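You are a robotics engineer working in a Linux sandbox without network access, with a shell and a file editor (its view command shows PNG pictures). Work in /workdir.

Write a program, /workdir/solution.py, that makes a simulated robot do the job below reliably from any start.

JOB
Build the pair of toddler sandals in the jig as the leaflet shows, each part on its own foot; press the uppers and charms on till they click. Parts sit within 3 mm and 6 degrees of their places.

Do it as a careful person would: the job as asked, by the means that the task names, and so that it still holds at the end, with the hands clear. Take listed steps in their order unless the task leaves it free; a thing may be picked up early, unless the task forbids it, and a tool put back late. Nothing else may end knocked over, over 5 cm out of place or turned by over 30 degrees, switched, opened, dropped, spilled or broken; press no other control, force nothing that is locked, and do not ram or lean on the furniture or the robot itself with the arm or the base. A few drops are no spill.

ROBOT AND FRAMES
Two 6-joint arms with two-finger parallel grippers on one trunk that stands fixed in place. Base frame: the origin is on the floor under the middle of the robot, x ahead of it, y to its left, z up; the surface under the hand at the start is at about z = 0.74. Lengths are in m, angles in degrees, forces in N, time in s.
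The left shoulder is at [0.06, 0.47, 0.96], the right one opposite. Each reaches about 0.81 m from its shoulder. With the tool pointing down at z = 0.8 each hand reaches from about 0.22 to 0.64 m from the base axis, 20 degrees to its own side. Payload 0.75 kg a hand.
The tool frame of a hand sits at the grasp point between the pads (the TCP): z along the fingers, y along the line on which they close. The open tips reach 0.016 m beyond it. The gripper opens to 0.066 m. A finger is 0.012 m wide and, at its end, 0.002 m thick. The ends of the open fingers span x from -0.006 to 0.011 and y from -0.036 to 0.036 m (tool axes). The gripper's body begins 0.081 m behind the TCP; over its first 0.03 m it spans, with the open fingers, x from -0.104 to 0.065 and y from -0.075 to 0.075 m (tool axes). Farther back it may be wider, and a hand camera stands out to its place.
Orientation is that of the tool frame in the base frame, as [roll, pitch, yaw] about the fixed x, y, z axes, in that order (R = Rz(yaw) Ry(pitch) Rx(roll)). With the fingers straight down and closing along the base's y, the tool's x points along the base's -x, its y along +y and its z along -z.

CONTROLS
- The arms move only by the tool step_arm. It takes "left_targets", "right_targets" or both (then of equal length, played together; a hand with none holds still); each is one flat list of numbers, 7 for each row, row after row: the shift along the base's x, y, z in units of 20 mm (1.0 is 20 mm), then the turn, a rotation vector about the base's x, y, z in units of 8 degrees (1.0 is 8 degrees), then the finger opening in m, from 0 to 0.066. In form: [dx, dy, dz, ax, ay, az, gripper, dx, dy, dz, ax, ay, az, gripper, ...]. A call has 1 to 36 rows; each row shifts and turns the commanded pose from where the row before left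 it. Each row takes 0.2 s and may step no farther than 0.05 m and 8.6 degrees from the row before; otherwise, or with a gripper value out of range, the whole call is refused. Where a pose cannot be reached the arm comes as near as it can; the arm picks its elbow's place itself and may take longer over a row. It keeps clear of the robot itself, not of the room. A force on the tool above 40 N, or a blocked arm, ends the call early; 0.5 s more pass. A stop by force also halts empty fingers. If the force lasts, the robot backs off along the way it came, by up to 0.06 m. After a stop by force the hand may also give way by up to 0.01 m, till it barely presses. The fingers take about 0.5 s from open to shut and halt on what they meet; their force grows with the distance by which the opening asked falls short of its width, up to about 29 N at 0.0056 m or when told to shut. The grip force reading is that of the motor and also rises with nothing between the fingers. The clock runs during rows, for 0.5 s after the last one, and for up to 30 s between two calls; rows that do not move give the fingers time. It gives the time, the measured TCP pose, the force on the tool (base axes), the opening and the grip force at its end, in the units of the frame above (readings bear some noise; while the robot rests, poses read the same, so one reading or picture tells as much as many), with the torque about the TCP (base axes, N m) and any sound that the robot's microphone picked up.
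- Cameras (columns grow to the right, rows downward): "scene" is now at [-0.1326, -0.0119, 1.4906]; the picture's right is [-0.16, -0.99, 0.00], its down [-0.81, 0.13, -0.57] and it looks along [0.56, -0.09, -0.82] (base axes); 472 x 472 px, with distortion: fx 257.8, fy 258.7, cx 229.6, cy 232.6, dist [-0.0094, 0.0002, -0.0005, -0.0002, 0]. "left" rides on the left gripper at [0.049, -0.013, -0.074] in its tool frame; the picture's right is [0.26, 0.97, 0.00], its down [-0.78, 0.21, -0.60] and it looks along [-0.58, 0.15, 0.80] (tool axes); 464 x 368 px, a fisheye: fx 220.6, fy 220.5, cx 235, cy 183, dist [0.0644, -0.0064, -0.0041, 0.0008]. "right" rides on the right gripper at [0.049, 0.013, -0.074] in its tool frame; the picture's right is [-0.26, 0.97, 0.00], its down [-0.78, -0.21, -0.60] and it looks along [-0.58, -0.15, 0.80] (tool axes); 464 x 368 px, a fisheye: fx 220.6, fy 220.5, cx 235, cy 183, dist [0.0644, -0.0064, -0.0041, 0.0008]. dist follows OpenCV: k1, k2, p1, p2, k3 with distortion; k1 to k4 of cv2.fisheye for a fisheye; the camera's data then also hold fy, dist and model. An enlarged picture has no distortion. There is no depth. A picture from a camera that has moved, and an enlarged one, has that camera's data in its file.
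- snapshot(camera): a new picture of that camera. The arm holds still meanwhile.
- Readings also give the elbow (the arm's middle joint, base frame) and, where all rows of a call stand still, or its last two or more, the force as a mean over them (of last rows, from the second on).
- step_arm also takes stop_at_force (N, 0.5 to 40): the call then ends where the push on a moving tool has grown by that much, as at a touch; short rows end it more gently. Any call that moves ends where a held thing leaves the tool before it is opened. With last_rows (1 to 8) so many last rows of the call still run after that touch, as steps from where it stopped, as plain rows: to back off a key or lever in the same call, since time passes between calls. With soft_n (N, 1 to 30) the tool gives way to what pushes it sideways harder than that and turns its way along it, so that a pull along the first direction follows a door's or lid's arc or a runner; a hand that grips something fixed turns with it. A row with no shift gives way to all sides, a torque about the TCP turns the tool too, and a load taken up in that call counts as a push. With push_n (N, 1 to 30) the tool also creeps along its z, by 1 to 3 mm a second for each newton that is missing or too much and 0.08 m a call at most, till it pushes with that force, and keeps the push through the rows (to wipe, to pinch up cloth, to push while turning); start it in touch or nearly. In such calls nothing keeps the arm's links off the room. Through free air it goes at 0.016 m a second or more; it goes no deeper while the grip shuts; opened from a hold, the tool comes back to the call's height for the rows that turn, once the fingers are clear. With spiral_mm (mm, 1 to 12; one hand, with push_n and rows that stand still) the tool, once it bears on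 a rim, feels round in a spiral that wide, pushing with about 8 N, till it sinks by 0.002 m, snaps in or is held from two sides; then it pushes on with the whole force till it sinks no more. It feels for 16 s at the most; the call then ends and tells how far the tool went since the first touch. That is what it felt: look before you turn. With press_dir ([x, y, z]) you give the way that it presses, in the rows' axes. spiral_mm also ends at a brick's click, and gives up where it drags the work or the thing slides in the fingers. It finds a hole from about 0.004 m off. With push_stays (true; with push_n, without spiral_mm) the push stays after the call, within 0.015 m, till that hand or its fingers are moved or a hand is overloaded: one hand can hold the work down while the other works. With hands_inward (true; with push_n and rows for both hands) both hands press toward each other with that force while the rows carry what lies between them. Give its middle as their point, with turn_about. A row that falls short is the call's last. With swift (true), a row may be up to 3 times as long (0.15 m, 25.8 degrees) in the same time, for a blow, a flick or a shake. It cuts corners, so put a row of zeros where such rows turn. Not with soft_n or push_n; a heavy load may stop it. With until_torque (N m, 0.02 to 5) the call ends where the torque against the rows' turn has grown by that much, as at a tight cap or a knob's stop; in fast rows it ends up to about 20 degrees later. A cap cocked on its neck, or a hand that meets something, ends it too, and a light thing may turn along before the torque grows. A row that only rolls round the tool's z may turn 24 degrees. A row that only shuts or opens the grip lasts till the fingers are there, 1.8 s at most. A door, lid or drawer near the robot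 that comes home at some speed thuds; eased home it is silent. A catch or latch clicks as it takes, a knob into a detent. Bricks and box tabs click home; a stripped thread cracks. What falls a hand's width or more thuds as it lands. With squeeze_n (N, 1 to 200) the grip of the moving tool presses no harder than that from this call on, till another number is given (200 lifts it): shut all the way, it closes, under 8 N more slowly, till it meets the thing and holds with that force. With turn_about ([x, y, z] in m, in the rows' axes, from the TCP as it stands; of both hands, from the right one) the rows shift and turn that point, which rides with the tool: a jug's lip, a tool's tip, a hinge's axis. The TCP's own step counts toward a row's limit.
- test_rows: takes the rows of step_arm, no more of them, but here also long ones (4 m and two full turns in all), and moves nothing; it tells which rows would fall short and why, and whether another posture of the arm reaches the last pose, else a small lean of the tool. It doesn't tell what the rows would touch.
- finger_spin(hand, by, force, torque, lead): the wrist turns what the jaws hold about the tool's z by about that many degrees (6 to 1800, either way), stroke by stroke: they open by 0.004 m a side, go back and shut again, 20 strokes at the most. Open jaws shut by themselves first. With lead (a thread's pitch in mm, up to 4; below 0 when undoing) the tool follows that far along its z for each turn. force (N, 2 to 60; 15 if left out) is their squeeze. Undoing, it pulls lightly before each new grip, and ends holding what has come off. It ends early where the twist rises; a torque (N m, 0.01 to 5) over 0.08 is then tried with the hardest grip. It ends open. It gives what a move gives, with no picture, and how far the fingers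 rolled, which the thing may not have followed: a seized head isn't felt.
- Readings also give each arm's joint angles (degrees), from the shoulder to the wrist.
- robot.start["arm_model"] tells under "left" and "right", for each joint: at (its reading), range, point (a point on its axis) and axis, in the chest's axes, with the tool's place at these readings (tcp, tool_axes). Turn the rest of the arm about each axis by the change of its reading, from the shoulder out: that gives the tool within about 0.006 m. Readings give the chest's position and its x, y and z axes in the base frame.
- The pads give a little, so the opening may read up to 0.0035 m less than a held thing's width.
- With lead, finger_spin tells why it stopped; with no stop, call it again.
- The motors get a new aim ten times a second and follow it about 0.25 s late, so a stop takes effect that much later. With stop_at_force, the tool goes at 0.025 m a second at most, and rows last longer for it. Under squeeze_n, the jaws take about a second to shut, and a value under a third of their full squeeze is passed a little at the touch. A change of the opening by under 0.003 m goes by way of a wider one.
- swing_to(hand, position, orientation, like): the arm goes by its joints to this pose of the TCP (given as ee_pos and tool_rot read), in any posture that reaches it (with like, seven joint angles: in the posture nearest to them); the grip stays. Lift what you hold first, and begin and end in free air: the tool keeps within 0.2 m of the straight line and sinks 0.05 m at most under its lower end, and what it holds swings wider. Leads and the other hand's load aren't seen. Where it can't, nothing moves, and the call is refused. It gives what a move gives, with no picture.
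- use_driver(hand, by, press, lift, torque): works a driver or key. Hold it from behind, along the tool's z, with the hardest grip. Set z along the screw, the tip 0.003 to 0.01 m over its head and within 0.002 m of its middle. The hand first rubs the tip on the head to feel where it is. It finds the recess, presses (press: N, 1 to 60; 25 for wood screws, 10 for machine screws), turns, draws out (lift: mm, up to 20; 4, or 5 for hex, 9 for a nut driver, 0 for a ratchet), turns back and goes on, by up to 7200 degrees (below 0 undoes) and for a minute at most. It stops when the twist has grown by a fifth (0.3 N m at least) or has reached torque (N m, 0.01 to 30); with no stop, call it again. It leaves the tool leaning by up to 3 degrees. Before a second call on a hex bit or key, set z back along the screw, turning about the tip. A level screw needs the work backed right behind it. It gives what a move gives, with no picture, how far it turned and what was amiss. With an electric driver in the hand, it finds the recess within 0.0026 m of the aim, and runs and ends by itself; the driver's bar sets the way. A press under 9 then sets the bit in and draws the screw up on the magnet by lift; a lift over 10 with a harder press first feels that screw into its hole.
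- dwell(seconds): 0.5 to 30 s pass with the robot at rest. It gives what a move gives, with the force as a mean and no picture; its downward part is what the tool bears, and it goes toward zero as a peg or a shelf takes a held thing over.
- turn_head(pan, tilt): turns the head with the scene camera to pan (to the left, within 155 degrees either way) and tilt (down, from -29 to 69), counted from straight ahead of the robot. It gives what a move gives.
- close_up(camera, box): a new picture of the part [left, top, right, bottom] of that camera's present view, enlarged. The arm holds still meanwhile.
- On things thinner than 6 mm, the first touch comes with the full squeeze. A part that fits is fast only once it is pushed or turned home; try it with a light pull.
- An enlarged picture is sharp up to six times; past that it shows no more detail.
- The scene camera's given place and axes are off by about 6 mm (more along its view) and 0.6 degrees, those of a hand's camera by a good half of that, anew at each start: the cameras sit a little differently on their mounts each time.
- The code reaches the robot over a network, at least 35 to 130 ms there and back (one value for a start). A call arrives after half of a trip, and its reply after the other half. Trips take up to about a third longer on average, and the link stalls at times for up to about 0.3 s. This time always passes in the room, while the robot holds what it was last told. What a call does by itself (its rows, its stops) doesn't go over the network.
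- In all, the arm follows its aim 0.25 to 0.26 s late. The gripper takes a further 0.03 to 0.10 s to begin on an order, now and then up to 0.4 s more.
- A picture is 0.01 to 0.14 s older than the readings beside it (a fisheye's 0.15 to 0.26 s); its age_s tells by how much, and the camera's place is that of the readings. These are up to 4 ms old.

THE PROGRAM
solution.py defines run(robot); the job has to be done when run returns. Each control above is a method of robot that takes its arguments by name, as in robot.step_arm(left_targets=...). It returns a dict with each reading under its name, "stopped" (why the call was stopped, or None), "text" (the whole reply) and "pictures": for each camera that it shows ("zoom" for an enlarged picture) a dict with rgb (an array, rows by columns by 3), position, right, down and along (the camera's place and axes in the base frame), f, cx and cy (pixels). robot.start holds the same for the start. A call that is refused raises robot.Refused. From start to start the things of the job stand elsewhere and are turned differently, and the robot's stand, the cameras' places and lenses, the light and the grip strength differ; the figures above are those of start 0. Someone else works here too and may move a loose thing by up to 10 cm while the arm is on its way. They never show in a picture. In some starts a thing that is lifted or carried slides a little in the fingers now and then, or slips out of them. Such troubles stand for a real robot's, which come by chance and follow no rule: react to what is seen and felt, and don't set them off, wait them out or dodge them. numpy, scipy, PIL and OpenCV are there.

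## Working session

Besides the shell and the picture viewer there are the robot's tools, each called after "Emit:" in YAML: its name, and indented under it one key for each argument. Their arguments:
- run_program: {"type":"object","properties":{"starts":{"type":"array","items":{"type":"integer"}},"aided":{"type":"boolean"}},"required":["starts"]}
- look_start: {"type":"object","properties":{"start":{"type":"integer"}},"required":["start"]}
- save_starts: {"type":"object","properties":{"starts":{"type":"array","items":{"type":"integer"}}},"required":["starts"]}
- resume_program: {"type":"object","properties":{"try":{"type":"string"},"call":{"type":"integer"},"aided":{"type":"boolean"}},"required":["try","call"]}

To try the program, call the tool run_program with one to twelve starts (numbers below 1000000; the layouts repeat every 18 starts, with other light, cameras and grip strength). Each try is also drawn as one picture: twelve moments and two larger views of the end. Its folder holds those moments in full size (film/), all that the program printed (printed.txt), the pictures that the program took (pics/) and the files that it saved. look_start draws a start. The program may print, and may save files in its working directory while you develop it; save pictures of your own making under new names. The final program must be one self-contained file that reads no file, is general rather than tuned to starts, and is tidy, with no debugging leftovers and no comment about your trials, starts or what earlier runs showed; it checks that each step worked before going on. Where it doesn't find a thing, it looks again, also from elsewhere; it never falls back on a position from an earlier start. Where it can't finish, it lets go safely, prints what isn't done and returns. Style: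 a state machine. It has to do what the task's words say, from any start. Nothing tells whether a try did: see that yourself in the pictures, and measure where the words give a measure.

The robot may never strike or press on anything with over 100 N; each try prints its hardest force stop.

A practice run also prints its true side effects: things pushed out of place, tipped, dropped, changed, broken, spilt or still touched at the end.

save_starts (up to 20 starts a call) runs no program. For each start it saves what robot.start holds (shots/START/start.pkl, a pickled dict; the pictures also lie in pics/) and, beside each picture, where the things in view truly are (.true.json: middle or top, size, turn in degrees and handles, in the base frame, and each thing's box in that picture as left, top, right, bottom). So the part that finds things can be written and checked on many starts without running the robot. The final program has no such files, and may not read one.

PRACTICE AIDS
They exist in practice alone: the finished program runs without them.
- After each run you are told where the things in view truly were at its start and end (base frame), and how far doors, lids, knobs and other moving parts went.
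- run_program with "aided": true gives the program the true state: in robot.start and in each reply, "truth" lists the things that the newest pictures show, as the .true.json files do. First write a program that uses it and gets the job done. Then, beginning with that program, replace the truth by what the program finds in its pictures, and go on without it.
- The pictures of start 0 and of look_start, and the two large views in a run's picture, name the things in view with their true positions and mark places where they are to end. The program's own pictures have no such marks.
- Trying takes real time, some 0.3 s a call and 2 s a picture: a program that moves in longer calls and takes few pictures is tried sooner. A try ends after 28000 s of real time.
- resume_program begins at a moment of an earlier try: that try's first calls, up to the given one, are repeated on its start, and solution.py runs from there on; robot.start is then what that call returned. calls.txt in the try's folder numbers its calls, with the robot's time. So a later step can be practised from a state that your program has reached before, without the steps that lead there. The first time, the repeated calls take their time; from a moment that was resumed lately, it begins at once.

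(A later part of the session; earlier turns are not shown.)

```bash
cd /workdir; sed -n 1,520p src/90_job.py
```

```text
# ---------------------------------------------------------------- the job

HOVER = 0.06
# how far above the pose at which it is let go a part meets the pins, pegs, stud or rim that it has to pass
MOUTH = {'outsole': 0.009, 'midsole': 0.0228, 'footbed': 0.0148, **dict.fromkeys(UPPERS, 0.0068),
         **dict.fromkeys(CHARMS, 0.005), **dict.fromkeys(CUSHIONS, 0.0026)}
MOST_TRIES, MOST_MISHAPS = 24, 20


def hold_doubt(part, hold):
    """How far a picture may correct the pose of a part between the fingers. A small one hardly shows its depth and tilt."""
    if part.small:
        return np.diag(spread(2, 0.1, 0.1, 3 if part.kind in CUSHIONS else 15) ** 2)
    axes = block_diag(hold[:3, :3].T, hold[:3, :3].T)
    return axes @ np.diag(np.r_[3 * MM, 0.7 * MM, 2 * MM, np.radians([1.5, 3, 2 if part.kind in SOLES else 6])] ** 2) @ axes.T


def parking(arm):
    return pose((0.26, 0.62 * arm.side, 1.05), turn('y', 180))


class Job:
    """The state machine. Each state is a method that returns the next one, or None at the end."""

    def __init__(self, robot):
        self.robot, self.bench, self.ear = robot, Bench(robot), Ear()
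        self.arms = [Arm(robot, hand, self.ear) for hand in SIDES]
        self.part = self.leg = self.arm = None
        self.spots = []  # where a lost part is still to be looked for
        self.nudge = None  # the move that a cushion still has to make
        self.pressed_again = []
        self.mishaps, self.unsure = 0, False

    def run(self):
        state = self.prepare
        while state:
            try:
                state = state()
            except (Mishap, self.robot.Refused) as mishap:
                print('stopped:', mishap)
                self.mishaps += 1
                state = self.recover if self.mishaps < MOST_MISHAPS else self.give_up if self.mishaps < MOST_MISHAPS + 3 else None
        undone = [p.name for p in self.bench.parts if p.state != 'placed']
        if self.unsure:
            undone.append('a part that popped may not have clicked again')
        print('not done: ' + ', '.join(undone) if undone else 'both sandals are built')

    # -- seeing

    def look(self, arm, focus=None, close=False):
        """Places the hand among the things round it by a picture, and finds how it holds its load.

        Gives the closest picture that it took, and the hand's pose."""
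        view = arm.snapshot()
        expected = eye, _, doubt = arm.expect()
        parts = [p for p in self.bench.known() if p is self.bench.jig or np.linalg.norm(p.middle() - eye[:3, 3]) < 0.2 + p.mesh.radius]
        bodies = {p: Body(p.mesh, p.T, p.doubt(p is focus)) for p in parts}
        if arm.held:
            bodies[arm.held] = Body(arm.held.mesh, arm.hold, arm.hold_doubt, carried=True)
        subject = arm.held or focus
        scene = [*bodies.values(), arm.fingers()]
        sigma = np.sqrt(np.diag(doubt))
        blur = 220 * (sigma[:3].max() / 0.15 + sigma[3:].max())
        if blur > 3.5:
            eye = aim(view, eye, [Body(b.mesh, b.T, carried=b.carried, mute=b.carried) for b in scene], int(min(3 * blur, 70)))
        eye, covariance = fit([view], eye, doubt, scene, (14, 9, 6, 4, 2.5) if blur > 3.5 else (7, 4, 2.5))
        pictures = [view]
        if subject in bodies:
            body = bodies[subject]
            if close or subject.small:
                middle = apply(eye, body.middle()) if body.carried else body.middle()
                pictures.append(arm.zoom(view, eye, middle, min(subject.mesh.radius + 0.016, 0.07)))
            others = [Body(b.mesh, b.T, carried=b.carried, mute=True) for b in scene if b is not body]
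            searched = True
            if body.carried and body.support < 0.55:
                refind_held(pictures, eye, body, others)
            elif subject.state == 'loose' and subject.kind not in SOLES and (not subject.examined or body.support < 0.55):
                subject = self.examine(pictures[-1], eye, subject, bodies, others)
            else:
                searched = False
            if searched or len(pictures) > 1:
                eye, covariance = fit(pictures, eye, doubt, scene, (10, 7, 4, 2.5))
            carrier = eye if body.carried else np.eye(4)
            if subject.kind in CUSHIONS and subject.state != 'placed' and tilt_of(carrier @ body.T) < 8:
                traced, share = trace_cushion(pictures[-1], eye, subject.kind, carrier @ body.T, arm.fingers())
                if share > 0.35:
                    body.T = inverse(carrier) @ traced
        self.log_look(arm, pictures, expected, eye, bodies, subject, blur)  #LOG
        if subject not in bodies or bodies[subject].carried or bodies[subject].support > 0.4:
            arm.learn(expected, eye, covariance)
        for part, body in bodies.items():
            part.support = body.support
            if body.support > 0.4 and body.carried:
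                arm.hold = body.T
            elif body.support > 0.4:
                part.T = body.T
        return pictures[-1], eye

    def examine(self, picture, eye, part, bodies, others):
        """Tells afresh from close by how a part lies and which foot it is for; gives the part that it turns out to be."""
        body = bodies[part]
        twins = [part] + [p for p in self.bench.known() if p.kind == part.kind and p.shape != part.shape and not (p.examined or part.fallen)]
        terrain = Terrain(self.bench, without=part) if part.fallen else None
        found = {p: identify(picture, eye, *p.shape, body.middle(), 0.012, others, terrain) for p in twins}
        best = max(twins, key=lambda p: found[p].score + 0.03 * (p is part) if found[p] else 0)
        self.log('examine', part.name, {p.name: b and (round(b.score, 2), b.askew, round(tilt_of(b.T))) for p, b in found.items()}, found[best] and self.off(inverse(part.T) @ found[best].T))  #LOG
        if found[best] is None or found[best].support < 0.4:
            return part
        if best is not part:
            part.T = best.T
            bodies.pop(best, None)
            bodies[best] = bodies.pop(part)
        best.T, best.askew, best.examined = found[best].T, found[best].askew, True
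        if best.fallen and best.kind in CHARMS and tilt_of(best.T) < 45 and face_down(picture, eye, best.T):
            best.T = best.T @ pose(UP * THICK * MM, turn('y', 180))
        body.__init__(best.mesh, best.T, best.doubt(True))
        return best

    # -- moving

    def travel(self, arm, T):
        """Takes a hand through free air, in an arc that clears what stands on the table; gently where it carries a part."""
        terrain = Terrain(self.bench)
        hand = np.r_[HAND_BODY, fingers_at(arm.opening)[::5]]
        if arm.held:
            hand = np.r_[hand, apply(arm.hold, arm.held.mesh.cloud(4 * MM)[0])]
        start, end = arm.q, arm.joints_for(T)
        if not np.isfinite(end).all():
            raise Mishap('a pose is out of reach')
        n = int(max(np.abs(end - start) / ((5, 5, 5, 10, 10, 12) if arm.held else (9, 9, 9, 16, 16, 18)))) + 3
        shares = np.linspace(0, 1, n + 1)
        shares = (shares + (1 - np.cos(np.pi * shares)) / 2) / 2
        direct = start + shares[:, None] * (end - start)
        tools = np.array([tool_at(arm.side, q) for q in direct])
        offset = (1 - shares)[:, None] * (arm.tool() - tools[0])[:3, 3] + shares[:, None] * (T - tools[-1])[:3, 3]
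        best, room = direct, -np.inf
        for back, rise in [(0, 0), (0, 0.02), (0, 0.05), (0.04, 0.02), (0.04, 0.06), (0, 0.1), (0.09, 0.04), (0.09, 0.1), (0.15, 0.1)]:
            arc = tools.copy()
            arc[:, :3, 3] += np.sqrt(np.abs(np.sin(np.pi * shares)))[:, None] * (-back, 0, rise)
            path = joints_at(arm.side, arc)
            if ((path > LOWEST - 4) & (path < HIGHEST + 2.5)).all():
                clear = terrain.headroom(hand @ arc[:, :3, :3].transpose(0, 2, 1) + (arc[:, :3, 3] + offset)[:, None], 12)
                if clear[1:-1].min() > room:
                    best, room = path, clear[1:-1].min()
                if room > min(clear[0], clear[-1], 0.03) - 0.002:
                    break
        if room < 0.02:  #LOG
            self.log('travel', arm.hand, n, 'room', round(room, 3), back, rise)  #LOG
        arm.lag = np.zeros(6)
        arm.follow([*best[1:], end], swift=True)

    def park(self, arm):
        if not arm.parked:
            self.arm = arm
            if not arm.held:
                arm.opening = WIDEST
            self.travel(arm, parking(arm))
            arm.parked = True

    def use(self, arm):
        for other in self.arms:
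            if other is not arm:
                self.park(other)
        self.arm, arm.parked = arm, False

    def reach(self, plan, opening):
        """Brings a hand over a planned touch; tells whether there is one."""
        if plan:
            arm, tool, _ = plan
            self.use(arm)
            arm.opening = opening
            self.travel(arm, above(tool, HOVER))
        return bool(plan)

    def peek(self, point):
        """Brings a hand's camera over a point; tells whether one can get there."""
        spots = [(np.r_[point[:2], TABLE + 0.055] - (back, 0, 0), 40 * back) for back in (0, 0.04, 0.08)]
        return self.reach(plan_touch(self.bench, self.arms, spots), WIDEST)

    # -- keeping track

    def target(self):
        """The tool's pose at which the part in the hand is where this leg ends."""
        goal = self.leg.goal
        if self.leg.final:
            goal = min(self.bench.seats(self.part), key=lambda T: gap(T, self.leg.goal)[1])
        return goal @ inverse(self.arm.hold)

    def height(self):
        """How far the hand is above the end of this leg."""
        return self.arm.over(self.target())

    def held_as_planned(self):
        if self.arm.width < 0.5 * self.leg.grasp.width:
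            raise Mishap('the hand is empty')
        distance, angle = gap(self.leg.grasp.T, inverse(self.arm.hold))
        return distance < 0.004 and angle < 7

    def gone_in(self):
        mouth = MOUTH[self.part.kind]
        return self.ear.clicked or self.height() < mouth - min(0.003, 0.6 * mouth)

    def all_fast(self):
        """Tells whether the part in the hand has clicked, and nothing has come undone."""
        return self.ear.clicked and self.ear.holding > len(self.bench.fastened())

    def come_undone(self):
        """After a pop that no snap has made good: the next fastened part to press again, the nearest first."""
        fastened = self.bench.fastened()
        if self.ear.holding < len(fastened):
            suspects = [p for p in fastened if p not in self.pressed_again]
            if suspects:
                near = (self.pressed_again or [self.part])[0].last_seen
                self.pressed_again.append(min(suspects, key=lambda p: np.linalg.norm((p.T[:3, 3] - near)[:2]) + 0.01 * p.small))
                return self.pressed_again[-1]
            self.unsure = True
        self.ear.holding, self.pressed_again = len(fastened), []
        return None

    def unhand(self):
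        """Notes that the part has left the hand where this leg ends."""
        part, arm = self.part, self.arm
        T = self.target() @ arm.hold
        part.T, part.state = (self.bench.seat_near(part, T), 'placed') if self.leg.final else (T, 'loose')
        part.fallen = part.askew = not self.leg.final and (part.askew or not self.leg.upright())
        part.examined, part.last_seen, arm.held = not part.fallen, part.T[:3, 3], None

    # -- states: getting ready

    def prepare(self):
        for arm in self.arms:
            self.arm = arm
            arm.swing(pose((0.33, 0.40 * arm.side, 0.93), turn('y', 180)))
            arm.calibrate()
            arm.opening = WIDEST
            arm.swing(parking(arm))
            arm.parked = True
        return self.survey

    def survey(self):
        views = (0, 52), (0, 42), (15, 58), (-15, 58)
        return self.orient if any(self.bench.survey(pan, tilt) for pan, tilt in views) else None

    def orient(self):
        """Each hand looks at the jig, to learn how far its readings are off."""
        for arm in self.arms:
            self.use(arm)
            x, y = self.bench.jig.T[:2, 3]
            for height, heading in ((0.16, -25), (0.11, -60)):
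                R = turn('z', 180 + heading * arm.side) @ turn('y', 200)
                self.travel(arm, pose((x - 0.05, y * 0.5 + 0.1 * arm.side, TABLE + height), R))
                self.look(arm)
        return self.choose

    def choose(self):
        """Takes up the leaflet's next step and plans the first leg of its part's way."""
        self.part = part = self.come_undone() or next((p for p in self.bench.parts if p.state != 'placed'), None)
        if part is None or part.state == 'loose' and part.tries >= MOST_TRIES:
            return self.finish
        part.tries += 1
        if part.T is None:
            return self.search
        part.last_seen = part.middle()
        if tilt_of(part.T) > (8 if part.small else 30):
            self.leg = plan_righting(self.bench, self.arms, part)
        else:
            self.leg = Route(self.bench, self.arms, part).first_leg()
        self.log('CHOOSE', part.name, self.leg and self.leg.route)  #LOG
        if self.leg is None:
            return self.drag if part.state == 'loose' and part.kind not in UPPERS else self.lose
        return self.approach

    # -- states: finding a part again

    def lose(self):
        """The part isn't where or as it was thought to be. When that happens again, it may have fallen."""
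        part = self.part
        if part.state == 'placed':
            return self.choose
        part.misses += 1
        part.T, part.fallen = None, part.fallen or part.misses > 1
        return self.search

    def search(self):
        bench, part = self.bench, self.part
        for arm in self.arms:
            self.park(arm)
        tiles = bench.tiles()
        bench.refresh(tiles)
        self.log('SEARCH missing', [p.name for p in self.bench.parts if p.T is None])  #LOG
        if part is None or part.T is not None:
            return self.choose
        self.spots = [point for tile, _ in tiles for point in bench.traces(tile, bench.eye, part)]
        self.spots += [part.last_seen] * (part.last_seen is not None)
        if part.misses > 2 or not self.spots:
            self.spots += [np.array([x, y, TABLE]) for y in np.linspace(-0.5, 0.5, 6) for x in (0.32, 0.55)]
        part.misses += 1
        return self.scout

    def scout(self):
        """Looks from close by for a part that may have fallen over, or onto something."""
        bench, part = self.bench, self.part
        if not self.spots:
            return self.choose
        self.log('SCOUT', part.name, self.spots[0], len(self.spots))  #LOG
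        if not self.peek(self.spots.pop(0)):
            return self.scout
        arm, radius = self.arm, part.mesh.radius
        view, eye = self.look(arm)
        for point in bench.traces(view, eye, part):
            picture = view if part.kind in SOLES else arm.zoom(view, eye, point, 1.7 * radius + 0.015)
            others = bench.screens(point, 2 * radius + 0.04) + [arm.fingers()]
            body = identify(picture, eye, *part.shape, point, 0.01 + 0.7 * radius, others, Terrain(bench))
            self.log_scout(picture, eye, point, body)  #LOG
            if body and body.score > 0.7:
                part.T, part.askew, part.fallen, part.examined = body.T, body.askew, True, False
                return self.choose
        return self.scout

    def drag(self):
        """Draws a flat part that no grasp reaches nearer, under the fingertips."""
        part, plan = self.part, plan_drag(self.bench, self.arms, self.part)
        planned = part.T
        if self.reach(plan, TOUCHING):
            arm, tool, pull = plan
            self.look(arm, part)
            if part.support > 0.4 and gap(planned, part.T)[0] < 0.008:
                self.stroke(part.T @ inverse(planned) @ tool, pose(pull))
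                arm.rise(HOVER)
        part.T = None
        return self.search

    def stroke(self, tool, move):
        """Sets the fingertips on something at a pose, and makes a move (in the room's axes) while they bear on it."""
        arm = self.arm
        arm.line(above(tool, 0.01))
        arm.lower(tool, 0.005)
        arm.press(5)
        self.log('stroke', arm.force, (arm.tool() - tool)[:3, 3] / MM)  #LOG
        start = arm.tool()
        arm.rub([blend(start, move @ start, min(share, 1)) for share in np.linspace(0, 1.2, 19)[1:]], 5)
        self.log('stroked', arm.force, (arm.tool() - tool)[:3, 3] / MM, yaw_of(arm.tool() @ inverse(start)), yaw_of(move))  #LOG

    # -- states: picking up

    def approach(self):
        part, leg = self.part, self.leg
        self.use(leg.arm)
        arm, planned = self.arm, part.T
        arm.opening = leg.wide
        self.travel(arm, above(part.T @ leg.grasp.T, HOVER))
        self.look(arm, part)
        distance, angle = gap(planned, part.T)
        if distance > 0.008 or angle > 8:
            return self.choose
        return self.grasp if part.support > 0.4 else self.lose

    def grasp(self):
        part, leg, arm = self.part, self.leg, self.arm
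        height, planned = 0.022 if part.kind in UPPERS else 0.012, part.T
        arm.line(above(part.T @ leg.grasp.T, height))
        self.look(arm, part)
        distance, angle = gap(planned, part.T)
        if part.support < 0.4 or distance > 0.008 or angle > 20:
            arm.rise(HOVER - height)
            return self.lose if part.support < 0.4 else self.choose
        tool = part.T @ leg.grasp.T
        if arm.miss(above(tool, height)) > 1.2 * MM:
            arm.settle(above(tool, height), 1.2 * MM)
        arm.settle(tool, 1.2 * MM, height_counts=1.4 if part.kind in CUSHIONS else 0.5)
        self.log('at grasp', self.off(inverse(tool) @ arm.tool()), arm.force)  #LOG
        arm.hold = inverse(arm.tool()) @ part.T
        arm.grip(0)
        self.log('gripped', arm.width, round(leg.grasp.width, 4), arm.reply[arm.hand + '_grasp_force'])  #LOG
        if abs(arm.width - leg.grasp.width) > min(0.004, 0.75 * leg.grasp.width):
            arm.grip(leg.wide)
            arm.rise(HOVER)
            return self.lose
        self.ear.clicked = part.state == 'placed'
        arm.held, part.state, arm.hold_doubt = part, 'held', hold_doubt(part, arm.hold)
        if self.ear.clicked:
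            return self.press
        arm.rise(HOVER)
        return self.carry

    # -- states: putting down

    def carry(self):
        arm = self.arm
        self.travel(arm, above(self.target(), HOVER))
        self.look(arm)
        if not self.held_as_planned():
            return self.replan
        return self.align if self.leg.final else self.set_down

    def replan(self):
        """The part has shifted in the fingers or doesn't go home: plans its way anew, or puts it back."""
        part, arm = self.part, self.arm
        part.tries += 1
        if self.leg.failures > 1 or part.tries > 7:
            part.shunned.append((arm, self.leg.grasp))
        grasp = Grasp(inverse(arm.hold), arm.width)
        leg = Route(self.bench, self.arms, part, (arm, grasp)).first_leg() if part.tries < MOST_TRIES and self.leg.upright() else None
        self.leg = leg or Leg(arm, grasp, WIDEST, arm.width + 0.008, part.T if self.leg.final else self.leg.goal, False)
        self.log('REPLAN', leg and leg.route)  #LOG
        return self.carry if part.tries < MOST_TRIES + 4 else self.give_up

    def set_down(self):
        arm, target = self.arm, self.target()
        arm.line(above(target, 0.008))
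        if self.height() < 0.012:
            arm.line(target, step=0.004)
        self.log('set down', (arm.tool() - target)[:3, 3] / MM, arm.force)  #LOG
        if self.height() < 0.006 or not self.leg.upright():
            return self.release
        arm.rise(HOVER)
        self.park(arm)
        self.bench.refresh(self.bench.tiles())
        self.use(arm)
        return self.replan

    def align(self):
        arm, mouth = self.arm, MOUTH[self.part.kind]
        arm.line(above(self.target(), mouth + 0.004))
        self.look(arm, close=True)
        if not self.held_as_planned():
            arm.rise(HOVER)
            return self.replan
        arm.settle(above(self.target(), mouth + 0.002), 0.7 * MM)
        return self.insert

    def insert(self):
        """Lowers the part past what it has to pass, and feels for the way where it doesn't go in."""
        arm, kind = self.arm, self.part.kind
        mouth = MOUTH[kind]
        for radius in (0, 2 * MM, 3.2 * MM):
            target = self.target()
            if kind in CUSHIONS and not radius:  # its hole is too shallow to tell by feel that it missed
                arm.line(above(target, mouth - MM), step=0.003)
                continue
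            if radius:
                arm.wiggle(target, radius, 3.5, until=None if kind in CUSHIONS else self.gone_in)
                self.log('wiggled', (arm.tool() - above(target, mouth))[:3, 3] / MM, arm.force, self.ear.clicked)  #LOG
                if self.gone_in() and kind not in CUSHIONS:
                    found = shifted(target, 0.6 * (arm.tool() - target)[:3, 3] * (1, 1, 0))
                    arm.hold = inverse(found) @ target @ arm.hold
            if not self.ear.clicked:
                arm.line(above(self.target(), max(mouth - 0.006, -0.002)), step=0.003)
                self.log('probed', (arm.tool() - above(target, mouth))[:3, 3] / MM, arm.force, self.ear.clicked)  #LOG
            if self.gone_in():
                return self.press if kind in CLICKING else self.lay
        return self.back_off

    def lay(self):
        """Takes a sole or a cushion the rest of the way down."""
        arm, target = self.arm, self.target()
        arm.lower(target, 0.009)
        self.log('lowered', (arm.tool() - target)[:3, 3] / MM, arm.force)  #LOG
        if self.part.kind in CUSHIONS:
            return self.square
        arm.press(6)
        if self.height() > 0.002:
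            arm.wiggle(target, 1.5 * MM, 6, until=lambda: self.height() < 0.0015)
        self.log('press 6', (arm.tool() - target)[:3, 3] / MM, arm.force)  #LOG
        if self.height() > 0.007:
            return self.back_off
        arm.press(2)
        return self.release

    def square(self):
        """Turns back a cushion that the hole's wall has turned between the fingers."""
        arm = self.arm
        self.look(arm)
        self.log('SQUARE', yaw_of(self.target() @ inverse(arm.tool())), (arm.tool() - self.target())[:3, 3] / MM)  #LOG
        if abs(yaw_of(self.target() @ inverse(arm.tool()))) > 2:
            arm.line(self.target(), step=0.004)
            self.log('squared', yaw_of(self.target() @ inverse(arm.tool())), (arm.tool() - self.target())[:3, 3] / MM, arm.force)  #LOG
        return self.release

    def press(self):
        """Presses an upper or a charm on, harder and harder, till it clicks."""
        arm, target = self.arm, self.target()
        for force in (5, 10, 16, 22):
            if force == 16 and not self.ear.clicked:
                arm.wiggle(target, 1.5 * MM, 7, until=lambda: self.ear.clicked)
            if not self.all_fast():
                arm.press(force)
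                self.log('press', force, (arm.tool() - target)[:3, 3] / MM, arm.force, arm.width, self.ear.clicked, self.ear.holding)  #LOG
        if not self.ear.clicked:
            return self.back_off
        # an upper that has popped under its charm clicks again when the opening fingers come down on it
        arm.press(12 if self.part.kind in CHARMS and not self.all_fast() else 4)
        return self.release

    def back_off(self):
        """The part doesn't go home: lifts it off for a new look, and the second time for another hold."""
        arm, leg = self.arm, self.leg
        self.part.tries += 1
        leg.failures += 1
        self.log('BACK OFF', leg.failures)  #LOG
        arm.line(above(self.target(), HOVER), step=0.008)
        return self.carry if leg.failures < 2 else self.replan

    def release(self):
        self.unhand()
        self.arm.grip(self.leg.ajar)
        self.arm.rise(HOVER)
        return self.inspect

    # -- states: checking

    def inspect(self):
        """Looks at the part that was let go. One that isn't home counts as loose again."""
        part = self.part
        if self.arm.parked and not self.peek(part.middle()):
            part.state = 'loose'
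            return self.lose
        seat = part.T
```

```bash
cd /workdir; sed -n 520,620p src/90_job.py; cat src/45_find.py
```

```text
        seat = part.T
        picture, eye = self.look(self.arm, part, close=True)
        off = inverse(seat) @ part.T
        self.log('INSPECT', part.name, part.state, self.off(off), round(part.support, 2), self.ear.clicked, self.ear.holding)  #LOG
        if part.state == 'loose':
            return self.choose if part.support > 0.4 else self.lose
        if part.kind in CUSHIONS:
            seat = self.bench.seat_near(part, seat)
            hole, rim, side = overlap(picture, eye, part.kind, seat)
            traced, share = trace_cushion(picture, eye, part.kind, seat, self.arm.fingers(), sunk=True)
            yaw = yaw_of(inverse(seat) @ traced)
            caught = rim > 0.05 or share < 0.3 or gap(seat, traced)[0] > 1.8 * MM
            self.log('overlap', round(hole, 2), round(rim, 2), side, 'yaw', round(yaw, 1), round(share, 2), gap(seat, traced)[0] / MM, self.vs_truth(part, seat))  #LOG
            home, off = hole > 0.3, np.eye(4)
            if home and (caught or abs(yaw) > 5.5) and part.faults < 5:
                part.T, self.nudge = seat, pose(-0.003 * side) if caught else seat @ flat(0, 0, 0, -yaw) @ inverse(seat)
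                return self.tamp
        elif part.kind in SOLES:
            shift = apply(off, part.mesh.vertices) - part.mesh.vertices
            home = part.support > 0.5 and max(shift[:, 2].max(), np.linalg.norm(shift[:, :2].mean(0))) < (3.5 + 0.5 * part.faults) * MM
        else:
            home = self.ear.clicked
        if home:
            part.T, part.fallen, part.askew = seat @ flat(*off[:2, 3], 0, yaw_of(off)), False, False
            return self.choose
        part.faults += 1
        part.state, part.fallen, part.T, self.spots = 'loose', True, None, [part.last_seen]
        return self.scout

    def tamp(self):
        """Rubs a cushion that has caught on the rim into its hole, or turns one that lies askew in it."""
        part = self.part
        part.faults += 1
        plan = plan_touch(self.bench, self.arms, [(apply(inverse(self.nudge) @ part.T, UP * THICK * MM), 0)], best_lean=0)
        if self.reach(plan, TOUCHING):
            arm, tool, _ = plan
            self.look(arm)
            self.stroke(tool, self.nudge)
            if not yaw_of(self.nudge):
                arm.wiggle(self.nudge @ tool, 2.5 * MM, 5)
            arm.rise(HOVER)
            self.peek(part.middle())
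        return self.inspect

    # -- states: endings

    def recover(self):
        """After a stop: rises, parks and finds out what became of the part."""
        arm, part = self.arm, self.part
        if self.bench.jig.T is None:
            return self.prepare
        stop, placed = arm.tool(), bool(arm.held) and self.ear.clicked
        if placed:  # lifting it would pull the sandal out of the jig
            self.unhand()
            arm.grip(self.leg.ajar)
        arm.send([above(arm.command, height) for height in np.linspace(0.01, HOVER, 6)])
        if arm.held and arm.width < 0.5 * self.leg.grasp.width:
            placed = self.leg.final and np.linalg.norm((stop - self.target())[:2, 3]) < 0.006
            self.unhand()
            if not placed:
                part.state, part.fallen, part.T, part.last_seen = 'loose', True, None, stop[:3, 3]
        arm.parked = False
        self.park(arm)
        arm.swing(parking(arm))
        if not arm.held:
            return self.inspect if placed else self.search
        self.bench.refresh(self.bench.tiles())
        self.use(arm)
        return self.replan

    def give_up(self):
        """Lowers what the hand still holds onto whatever is under it, and lets go."""
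        arm = self.arm
        if arm.held:
            room = Terrain(self.bench).headroom(apply(arm.tool() @ arm.hold, arm.held.mesh.vertices), 1)
            arm.lower(above(arm.tool(), -room), 0.01)
            arm.grip(arm.width + 0.01)
            arm.held = None
            arm.rise(HOVER)
        return self.finish

    def finish(self):
        for arm in self.arms:
            self.park(arm)
        return None


def run(robot):
    Job(robot).run()


# ---------------------------------------------------------------- finding things

TABLE = 0.74
# the colour of each kind of thing, and the turn after which it looks the same again
KINDS = {'jig': ('grey', 360), 'toe cap': ('navy', 360), 'heel cup': ('navy', 360), 'strap': ('orange', 360),
         'footbed': ('teal', 360), 'outsole': ('brown', 360), 'midsole': ('white', 360),
         'ball cushion': ('yellow', 180), 'heel cushion': ('purple', 180),
         'clover': ('green', 90), 'star': ('yellow', 72), 'flower': ('pink', 60), 'heart': ('red', 360)}
SOLES, CUSHIONS = ('outsole', 'midsole', 'footbed'), ('ball cushion', 'heel cushion')
UPPERS = ('toe cap', 'heel cup', 'strap')
CLICKING = UPPERS + tuple(CHARMS)
SMALL = 0.02  # the radius below which a part needs an enlarged picture


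def feet_of(kind):
    return 'LR' if kind in SOLES + UPPERS else 'L'


def stencil(picture, eye, mesh, T, shrink):
    """The mesh's colours as a shrunk picture would show them (-1: uncovered), and the patch's top left pixel."""
    points, colours = mesh.cloud(mesh.radius / 45)
    points = apply(inverse(eye @ picture.mount) @ T, points)
    order = np.argsort(-np.einsum('ij,ij->i', points, points))
    pixels = np.round((picture.project(points[order]) + 0.5) / shrink - 0.5).astype(int)
    corner = pixels.min(0) - 4
    x, y = (pixels - corner).T
    patch = np.full((y.max() + 5, x.max() + 5), -1, np.int8)
    patch[y, x] = colours[order]
    return patch, corner


def outline_mask(picture, eye, bodies, grow):
    """The pixels that some bodies cover, grown by a few."""
    mask = np.zeros(picture.size[::-1], np.uint8)
    for body in bodies:
        points = apply(body.in_camera(picture, eye), body.mesh.vertices)
        pixels = np.round(picture.project(points)).astype(np.int32)
        for face in body.mesh.faces[picture.shows(pixels, -300)[body.mesh.faces].all(1) & (points[body.mesh.faces, 2] > 0.005).all(1)]:
            cv2.fillConvexPoly(mask, pixels[face], 1)
    return cv2.dilate(mask, np.ones((2 * grow + 1,) * 2, np.uint8)) > 0


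def lying(mesh, xy, R, floor=TABLE):
    """The pose of a mesh that rests on a level floor, turned by R, with its middle above xy."""
    middle = R @ mesh.middle
    return pose((xy[0] - middle[0], xy[1] - middle[1], floor - (mesh.vertices @ R[2]).min()), R)


def rough_matches(picture, eye, kind, mesh, poses, span):
    """Slides each pose of a mesh by up to `span` to where its colours match best; gives (score, pose), best first."""
    spot = apply(poses[0], mesh.middle)
    sharpness = picture.sharpness(eye, spot)
    shrink = max(1.0, sharpness * mesh.radius / 32)
    reach = int(sharpness * span / shrink) + 1
    pad = 200
    maps = {c: np.pad(cv2.resize(np.float32(picture.colour_map(c)), None, fx=1 / shrink, fy=1 / shrink, interpolation=cv2.INTER_AREA), pad)
            for c in np.unique(mesh.colours) if c}
    main = COLOUR[KINDS[kind][0]]
    found = []
    for T in poses:
        patch, corner = stencil(picture, eye, mesh, T, shrink)
        low, high = corner + pad - reach, corner + pad + reach + patch.shape[::-1]
        if (low < 0).any() or (high > maps[main].shape[::-1]).any():
            continue
        covered = cv2.morphologyEx((patch >= 0).astype(np.uint8), cv2.MORPH_CLOSE, np.ones((2, 2), np.uint8))
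        rim = cv2.dilate(covered, np.ones((7, 7), np.uint8)) > covered
        score = sum(cv2.matchTemplate(image[low[1]:high[1], low[0]:high[0]],
                                      np.float32((patch == c) - (c == main) * 1.5 * rim), cv2.TM_CCORR)
                    for c, image in maps.items()) / (patch > 0).sum()
        _, best, _, at = cv2.minMaxLoc(score)
        middle = apply(T, mesh.middle)
        moved = picture.ground(eye, picture.where(eye, middle) + (np.array(at) - reach) * shrink, middle[2])
        found.append((best, shifted(T, moved - middle)))
    return sorted(found, key=lambda match: -match[0])


@lru_cache(maxsize=None)
def toppled_lies(kind, foot):
    """The turns in which a part can come to rest on its side or back: those in which its weight is lowest."""
    mesh, k = mesh_for(kind, foot), np.arange(1500) + 0.5
    z = 1 - k / 750
    ups = ring(np.sqrt(1 - z * z)[:, None] * np.c_[np.cos(2.39996 * k), np.sin(2.39996 * k)], z)
    centre = mesh.cloud(1.5 * MM)[0].mean(0) if kind in UPPERS else mesh.middle
    height = ((centre - mesh.vertices) @ ups.T).max(0)
    rests = height <= np.where(ups @ ups.T > np.cos(np.radians(15)), height, np.inf).min(1)
    rests &= (z < 0.7) & ((z > -0.7) | (kind in UPPERS)) & (kind not in SOLES)
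    return [Rotation.align_vectors([UP], [up])[0].as_matrix() for up in ups[rests]]


def rests_seen_as(mesh, T, picture, eye, terrain):
    """Bodies that a picture shows like a mesh at T: flat on what is lowest or highest under it, or aslant between."""
    middle, points = apply(T, mesh.middle), apply(T, mesh.cloud(2 * MM)[0])
    sight = (eye @ picture.mount)[:3, 3] - middle
    low, high = np.percentile(terrain.under(points), (15, 99.5))
    guesses = [(low, 0.02, 8 * (tilt_of(T) > 1) + 0.02)]
    if high - low > 3 * MM:
        guesses += [(high, *guesses[0][1:]), ((low + high) / 2, (high - low) / 2 / MM, 15)]
    bodies = []
    for floor, z, tilt in guesses:
        guess = shifted(T, sight / sight[2] * (floor - points[:, 2].min()))
        bodies.append(Body(mesh, guess, flat_doubt(guess, 4, 15, z + tilt / 4, tilt)))
        bodies[-1].askew = tilt > 1
    return bodies


def identify(picture, eye, kind, foot, point, span, others=(), terrain=None):
    """The body of this kind and foot that best fits the picture near a point; its `score` tells how well.

    It lies upright on the table, or, given the terrain, in any way and on anything."""
    mesh, floor = mesh_for(kind, foot), TABLE
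    turns = [turn('z', yaw) for yaw in range(0, KINDS[kind][1], 12)]
    if terrain:
        turns += [turn('z', yaw) @ lie for lie in toppled_lies(kind, foot) for yaw in range(0, 360, 12)]
        floor = np.median(terrain.under(ring(oval(point[:2], mesh.radius / 2), 0)))
        point = picture.ground(eye, picture.where(eye, point), floor + mesh.middle[2])
    most = (4 if kind in UPPERS + ('jig',) else 2) * (2 if terrain else 1)
    starts, tried = [], []
    for rough, T in rough_matches(picture, eye, kind, mesh, [lying(mesh, point, R, floor) for R in turns], span):
        if len(starts) == most or rough < max([0.2] + [0.7 * b.rough for b in tried]):
            break
        if all(gap(other, T)[1] > 25 for other in starts):
            doubt = flat_doubt(T, 4, 30 if kind in CUSHIONS else 10, z=8 if kind == 'jig' else 0.02)
            step = max(1.0, picture.sharpness(eye, T[:3, 3]) * MM)
            for body in rests_seen_as(mesh, T, picture, eye, terrain) if terrain else [Body(mesh, T, doubt)]:
                fit([picture], eye, None, [body, *others], (6 * step, 4 * step, 3, 2.5), spacing=3 if mesh.radius < 0.05 else 5)
                body.rough, body.score = rough, body.support + 0.3 * rough - 0.05 * body.askew
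                tried.append(body)
            starts.append(body.T)
    return max(tried, key=lambda b: b.score, default=None)


def colours_round(picture, eye, T, loop):
    """The colours that a picture shows along a loop (mm) on top of a flat part."""
    return picture.sample(picture.where(eye, apply(T, ring(loop, THICK) * MM))[None])


def face_down(picture, eye, T):
    """Tells whether a charm shows its socket, which makes a dark spot in its middle."""
    spot, face = (colours_round(picture, eye, T, oval((0, 0), radius)).mean() for radius in (1.5, 4.5))
    print('      face_down', spot / face)  #LOG
    return spot < 0.85 * face


def overlap(picture, eye, kind, seat):
    """The shares of its hole and of the hole's rim that a cushion covers, and the side on which it covers the rim."""
    hole = S[kind.replace('cushion', 'hole')][2:]
    inner, rim = oval((0, 0), *(hole - 5), n=48), oval((0, 0), *(hole + 0.4), n=48)
    hsv = [cv2.cvtColor(colours_round(picture, eye, seat, loop), cv2.COLOR_RGB2HSV)[0] for loop in (inner, rim)]
    covers = [likeness(colours * (1, 1.4, 1), COLOUR[KINDS[kind][0]]) for colours in hsv]  # glare makes a cushion pale
    side = seat[:3, :2] @ (covers[1] @ rim)
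    return covers[0].mean(), covers[1].mean(), side / max(np.linalg.norm(side), 1e-9)


def flat_doubt(T, xy, yaw, z=0.02, tilt=0.02):
    """Covariance of a pose that can slide and turn on a level surface."""
    R = block_diag(T[:3, :3].T, T[:3, :3].T)
    return R @ np.diag(spread(xy, z, tilt, yaw) ** 2) @ R.T


def blobs(mask, least):
    """The innermost pixel of each patch of a mask that has at least so many pixels, largest first."""
    count, labels, stats, _ = cv2.connectedComponentsWithStats(mask.astype(np.uint8))
    depth = cv2.GaussianBlur(mask.astype(np.float32), (0, 0), 6)
    order = [k for k in np.argsort(-stats[:, 4]) if k and stats[k, 4] >= least]
    return [np.unravel_index((depth * (labels == k)).argmax(), mask.shape)[::-1] for k in order]


def largest(mask):
    contours, _ = cv2.findContours(mask.astype(np.uint8), cv2.RETR_EXTERNAL, cv2.CHAIN_APPROX_NONE)
    return max(contours, key=cv2.contourArea)[:, 0] if contours else None


def find_furniture(picture, eye):
    """The corners of the table's top, and the two lower corners of the leaflet (None where it isn't seen)."""
    cell = 0.004
    grid = np.stack([*np.meshgrid(np.arange(0.05, 1.15, cell), np.arange(-1.0, 1.0, cell), indexing='ij')], -1)
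    pixels = picture.where(eye, np.dstack([grid, np.full(grid.shape[:2], TABLE)]))
    hsv = cv2.cvtColor(picture.sample(pixels), cv2.COLOR_RGB2HSV)
    wood = (likeness(hsv, COLOUR['wood']) > 0.4) & picture.shows(pixels)
    top = largest(cv2.morphologyEx(wood.astype(np.uint8), cv2.MORPH_OPEN, np.ones((3, 3), np.uint8)))
    if top is None:
        return None, None
    corners = cv2.boxPoints(cv2.minAreaRect(top))
    inside = cv2.fillConvexPoly(np.zeros(wood.shape, np.uint8), np.round(corners).astype(np.int32), 1) > 0
    paper = largest(cv2.morphologyEx(((hsv[..., 1] < 0.2) & (hsv[..., 2] > 0.45) & inside).astype(np.uint8), cv2.MORPH_CLOSE, np.ones((2, 2), np.uint8)))
    table = grid[0, 0] + corners[:, ::-1].astype(float) * cell
    if paper is None:
        return table, None
    sheet = cv2.fillPoly(np.zeros(wood.shape, np.uint8), [paper], 1)
    sheet = cv2.morphologyEx(cv2.morphologyEx(sheet, cv2.MORPH_CLOSE, np.ones((1, 25), np.uint8)), cv2.MORPH_OPEN, np.ones((3, 45), np.uint8))
    points = grid[sheet > 0]
    if not len(points):
        return table, None
    return table, np.array([points[(points @ (-2, side)).argmax()] for side in (1, -1)])


def refind_held(pictures, eye, body, others):
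    """Finds a part that has slid between the fingers."""
    reach = min(body.mesh.radius / 3, 0.012)
    moves = [pose((x * reach, 0, z * reach)) for x in (-1, -0.5, 0, 0.5, 1) for z in (0, 0.5)]
    moves += [pose((0, 0, 0.012), turn('y', angle)) @ pose((0, 0, -0.012)) for angle in (-30, -15, 15, 30) if body.mesh.radius > SMALL]
    tries = [Body(body.mesh, move @ body.prior, 4 * body.doubt, carried=True) for move in moves]
    for trial in tries:
        fit(pictures[:1], eye, None, [trial, *(b for b in others if b.carried)], (10, 6, 4, 2.5), spacing=6)
    best = max(tries, key=lambda trial: trial.support)
    if best.support > body.support + 0.1:
        body.T = body.prior = best.T


def trace_cushion(picture, eye, kind, T, fingers, sunk=False):
    """Fits a level cushion's pose to its silhouette, finely enough to tell how the nearly round thing is turned.

    One that is `sunk` in its hole shows no side. Gives the pose, and the share of the outline that was found in place."""
    loop = oval((0, 0), *S[kind], n=120)
    out, across = normals(loop), np.arange(-2.2, 2.2, 0.04)
    slopes = np.c_[out, np.ones(len(loop)), loop[:, 0] * out[:, 1] - loop[:, 1] * out[:, 0]]
    camera, each = eye @ picture.mount, np.arange(len(loop))
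    for reach in (2.1, 0.9, 0.9):
        facing = ((apply(inverse(T), camera[:3, 3])[:2] / MM - loop) * out).sum(1) > 0
        z = np.where(facing & (not sunk), ROUNDING, THICK - ROUNDING)
        line = ring(loop, z)[:, None] + across[:, None] * ring(out, 0)[:, None]
        rgb = gaussian_filter1d(picture.sample(picture.where(eye, apply(T, line * MM))), 2, axis=1)
        chroma = (rgb[..., 1] - rgb[..., 2]) * (1 if kind == 'ball cushion' else -1)
        fall = -np.gradient(chroma, axis=1) * (np.abs(across) < reach)
        peak = fall.argmax(1)
        top = np.maximum(fall - fall.max(1, keepdims=True) / 2, 0) * (np.abs(across - across[peak, None]) < 0.4)
        inner, outer = (rgb[each, np.clip(peak + k, 0, len(across) - 1)].mean(1) for k in (-8, 8))
        misses = top @ across / (top.sum(1) + 1e-9) + 0.15 * (outer - inner) / (outer + inner + 0.02)  # the brighter side swells
        rays = apply(inverse(camera) @ T, ring(loop + 0.7 * out, z) * MM)
        hidden = cast(rays / np.linalg.norm(rays, axis=1, keepdims=True), [fingers], [fingers.in_camera(picture, eye)])[2] >= 0
        weight = np.clip(fall.max(1) / (np.median(fall.max(1)) + 1e-9), 0, 1) ** 3 * ~hidden * ~(facing & sunk)
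        step = np.zeros(4)
        for scale in (1, 0.4, 0.15, 0.05, 0.05):
            trust = weight / (1 + ((misses - slopes @ step) / scale) ** 2)
            step = np.linalg.solve(slopes.T * trust @ slopes + 0.001 * np.eye(4), slopes.T @ (trust * misses))
        T = T @ flat(*step[:2] * MM, 0, np.degrees(step[3]))
    print('      trace', step[2], weight @ (np.abs(misses - slopes @ step) < 0.1) / len(loop))  #LOG
    return T, weight @ (np.abs(misses - slopes @ step) < 0.1) / len(loop)
```

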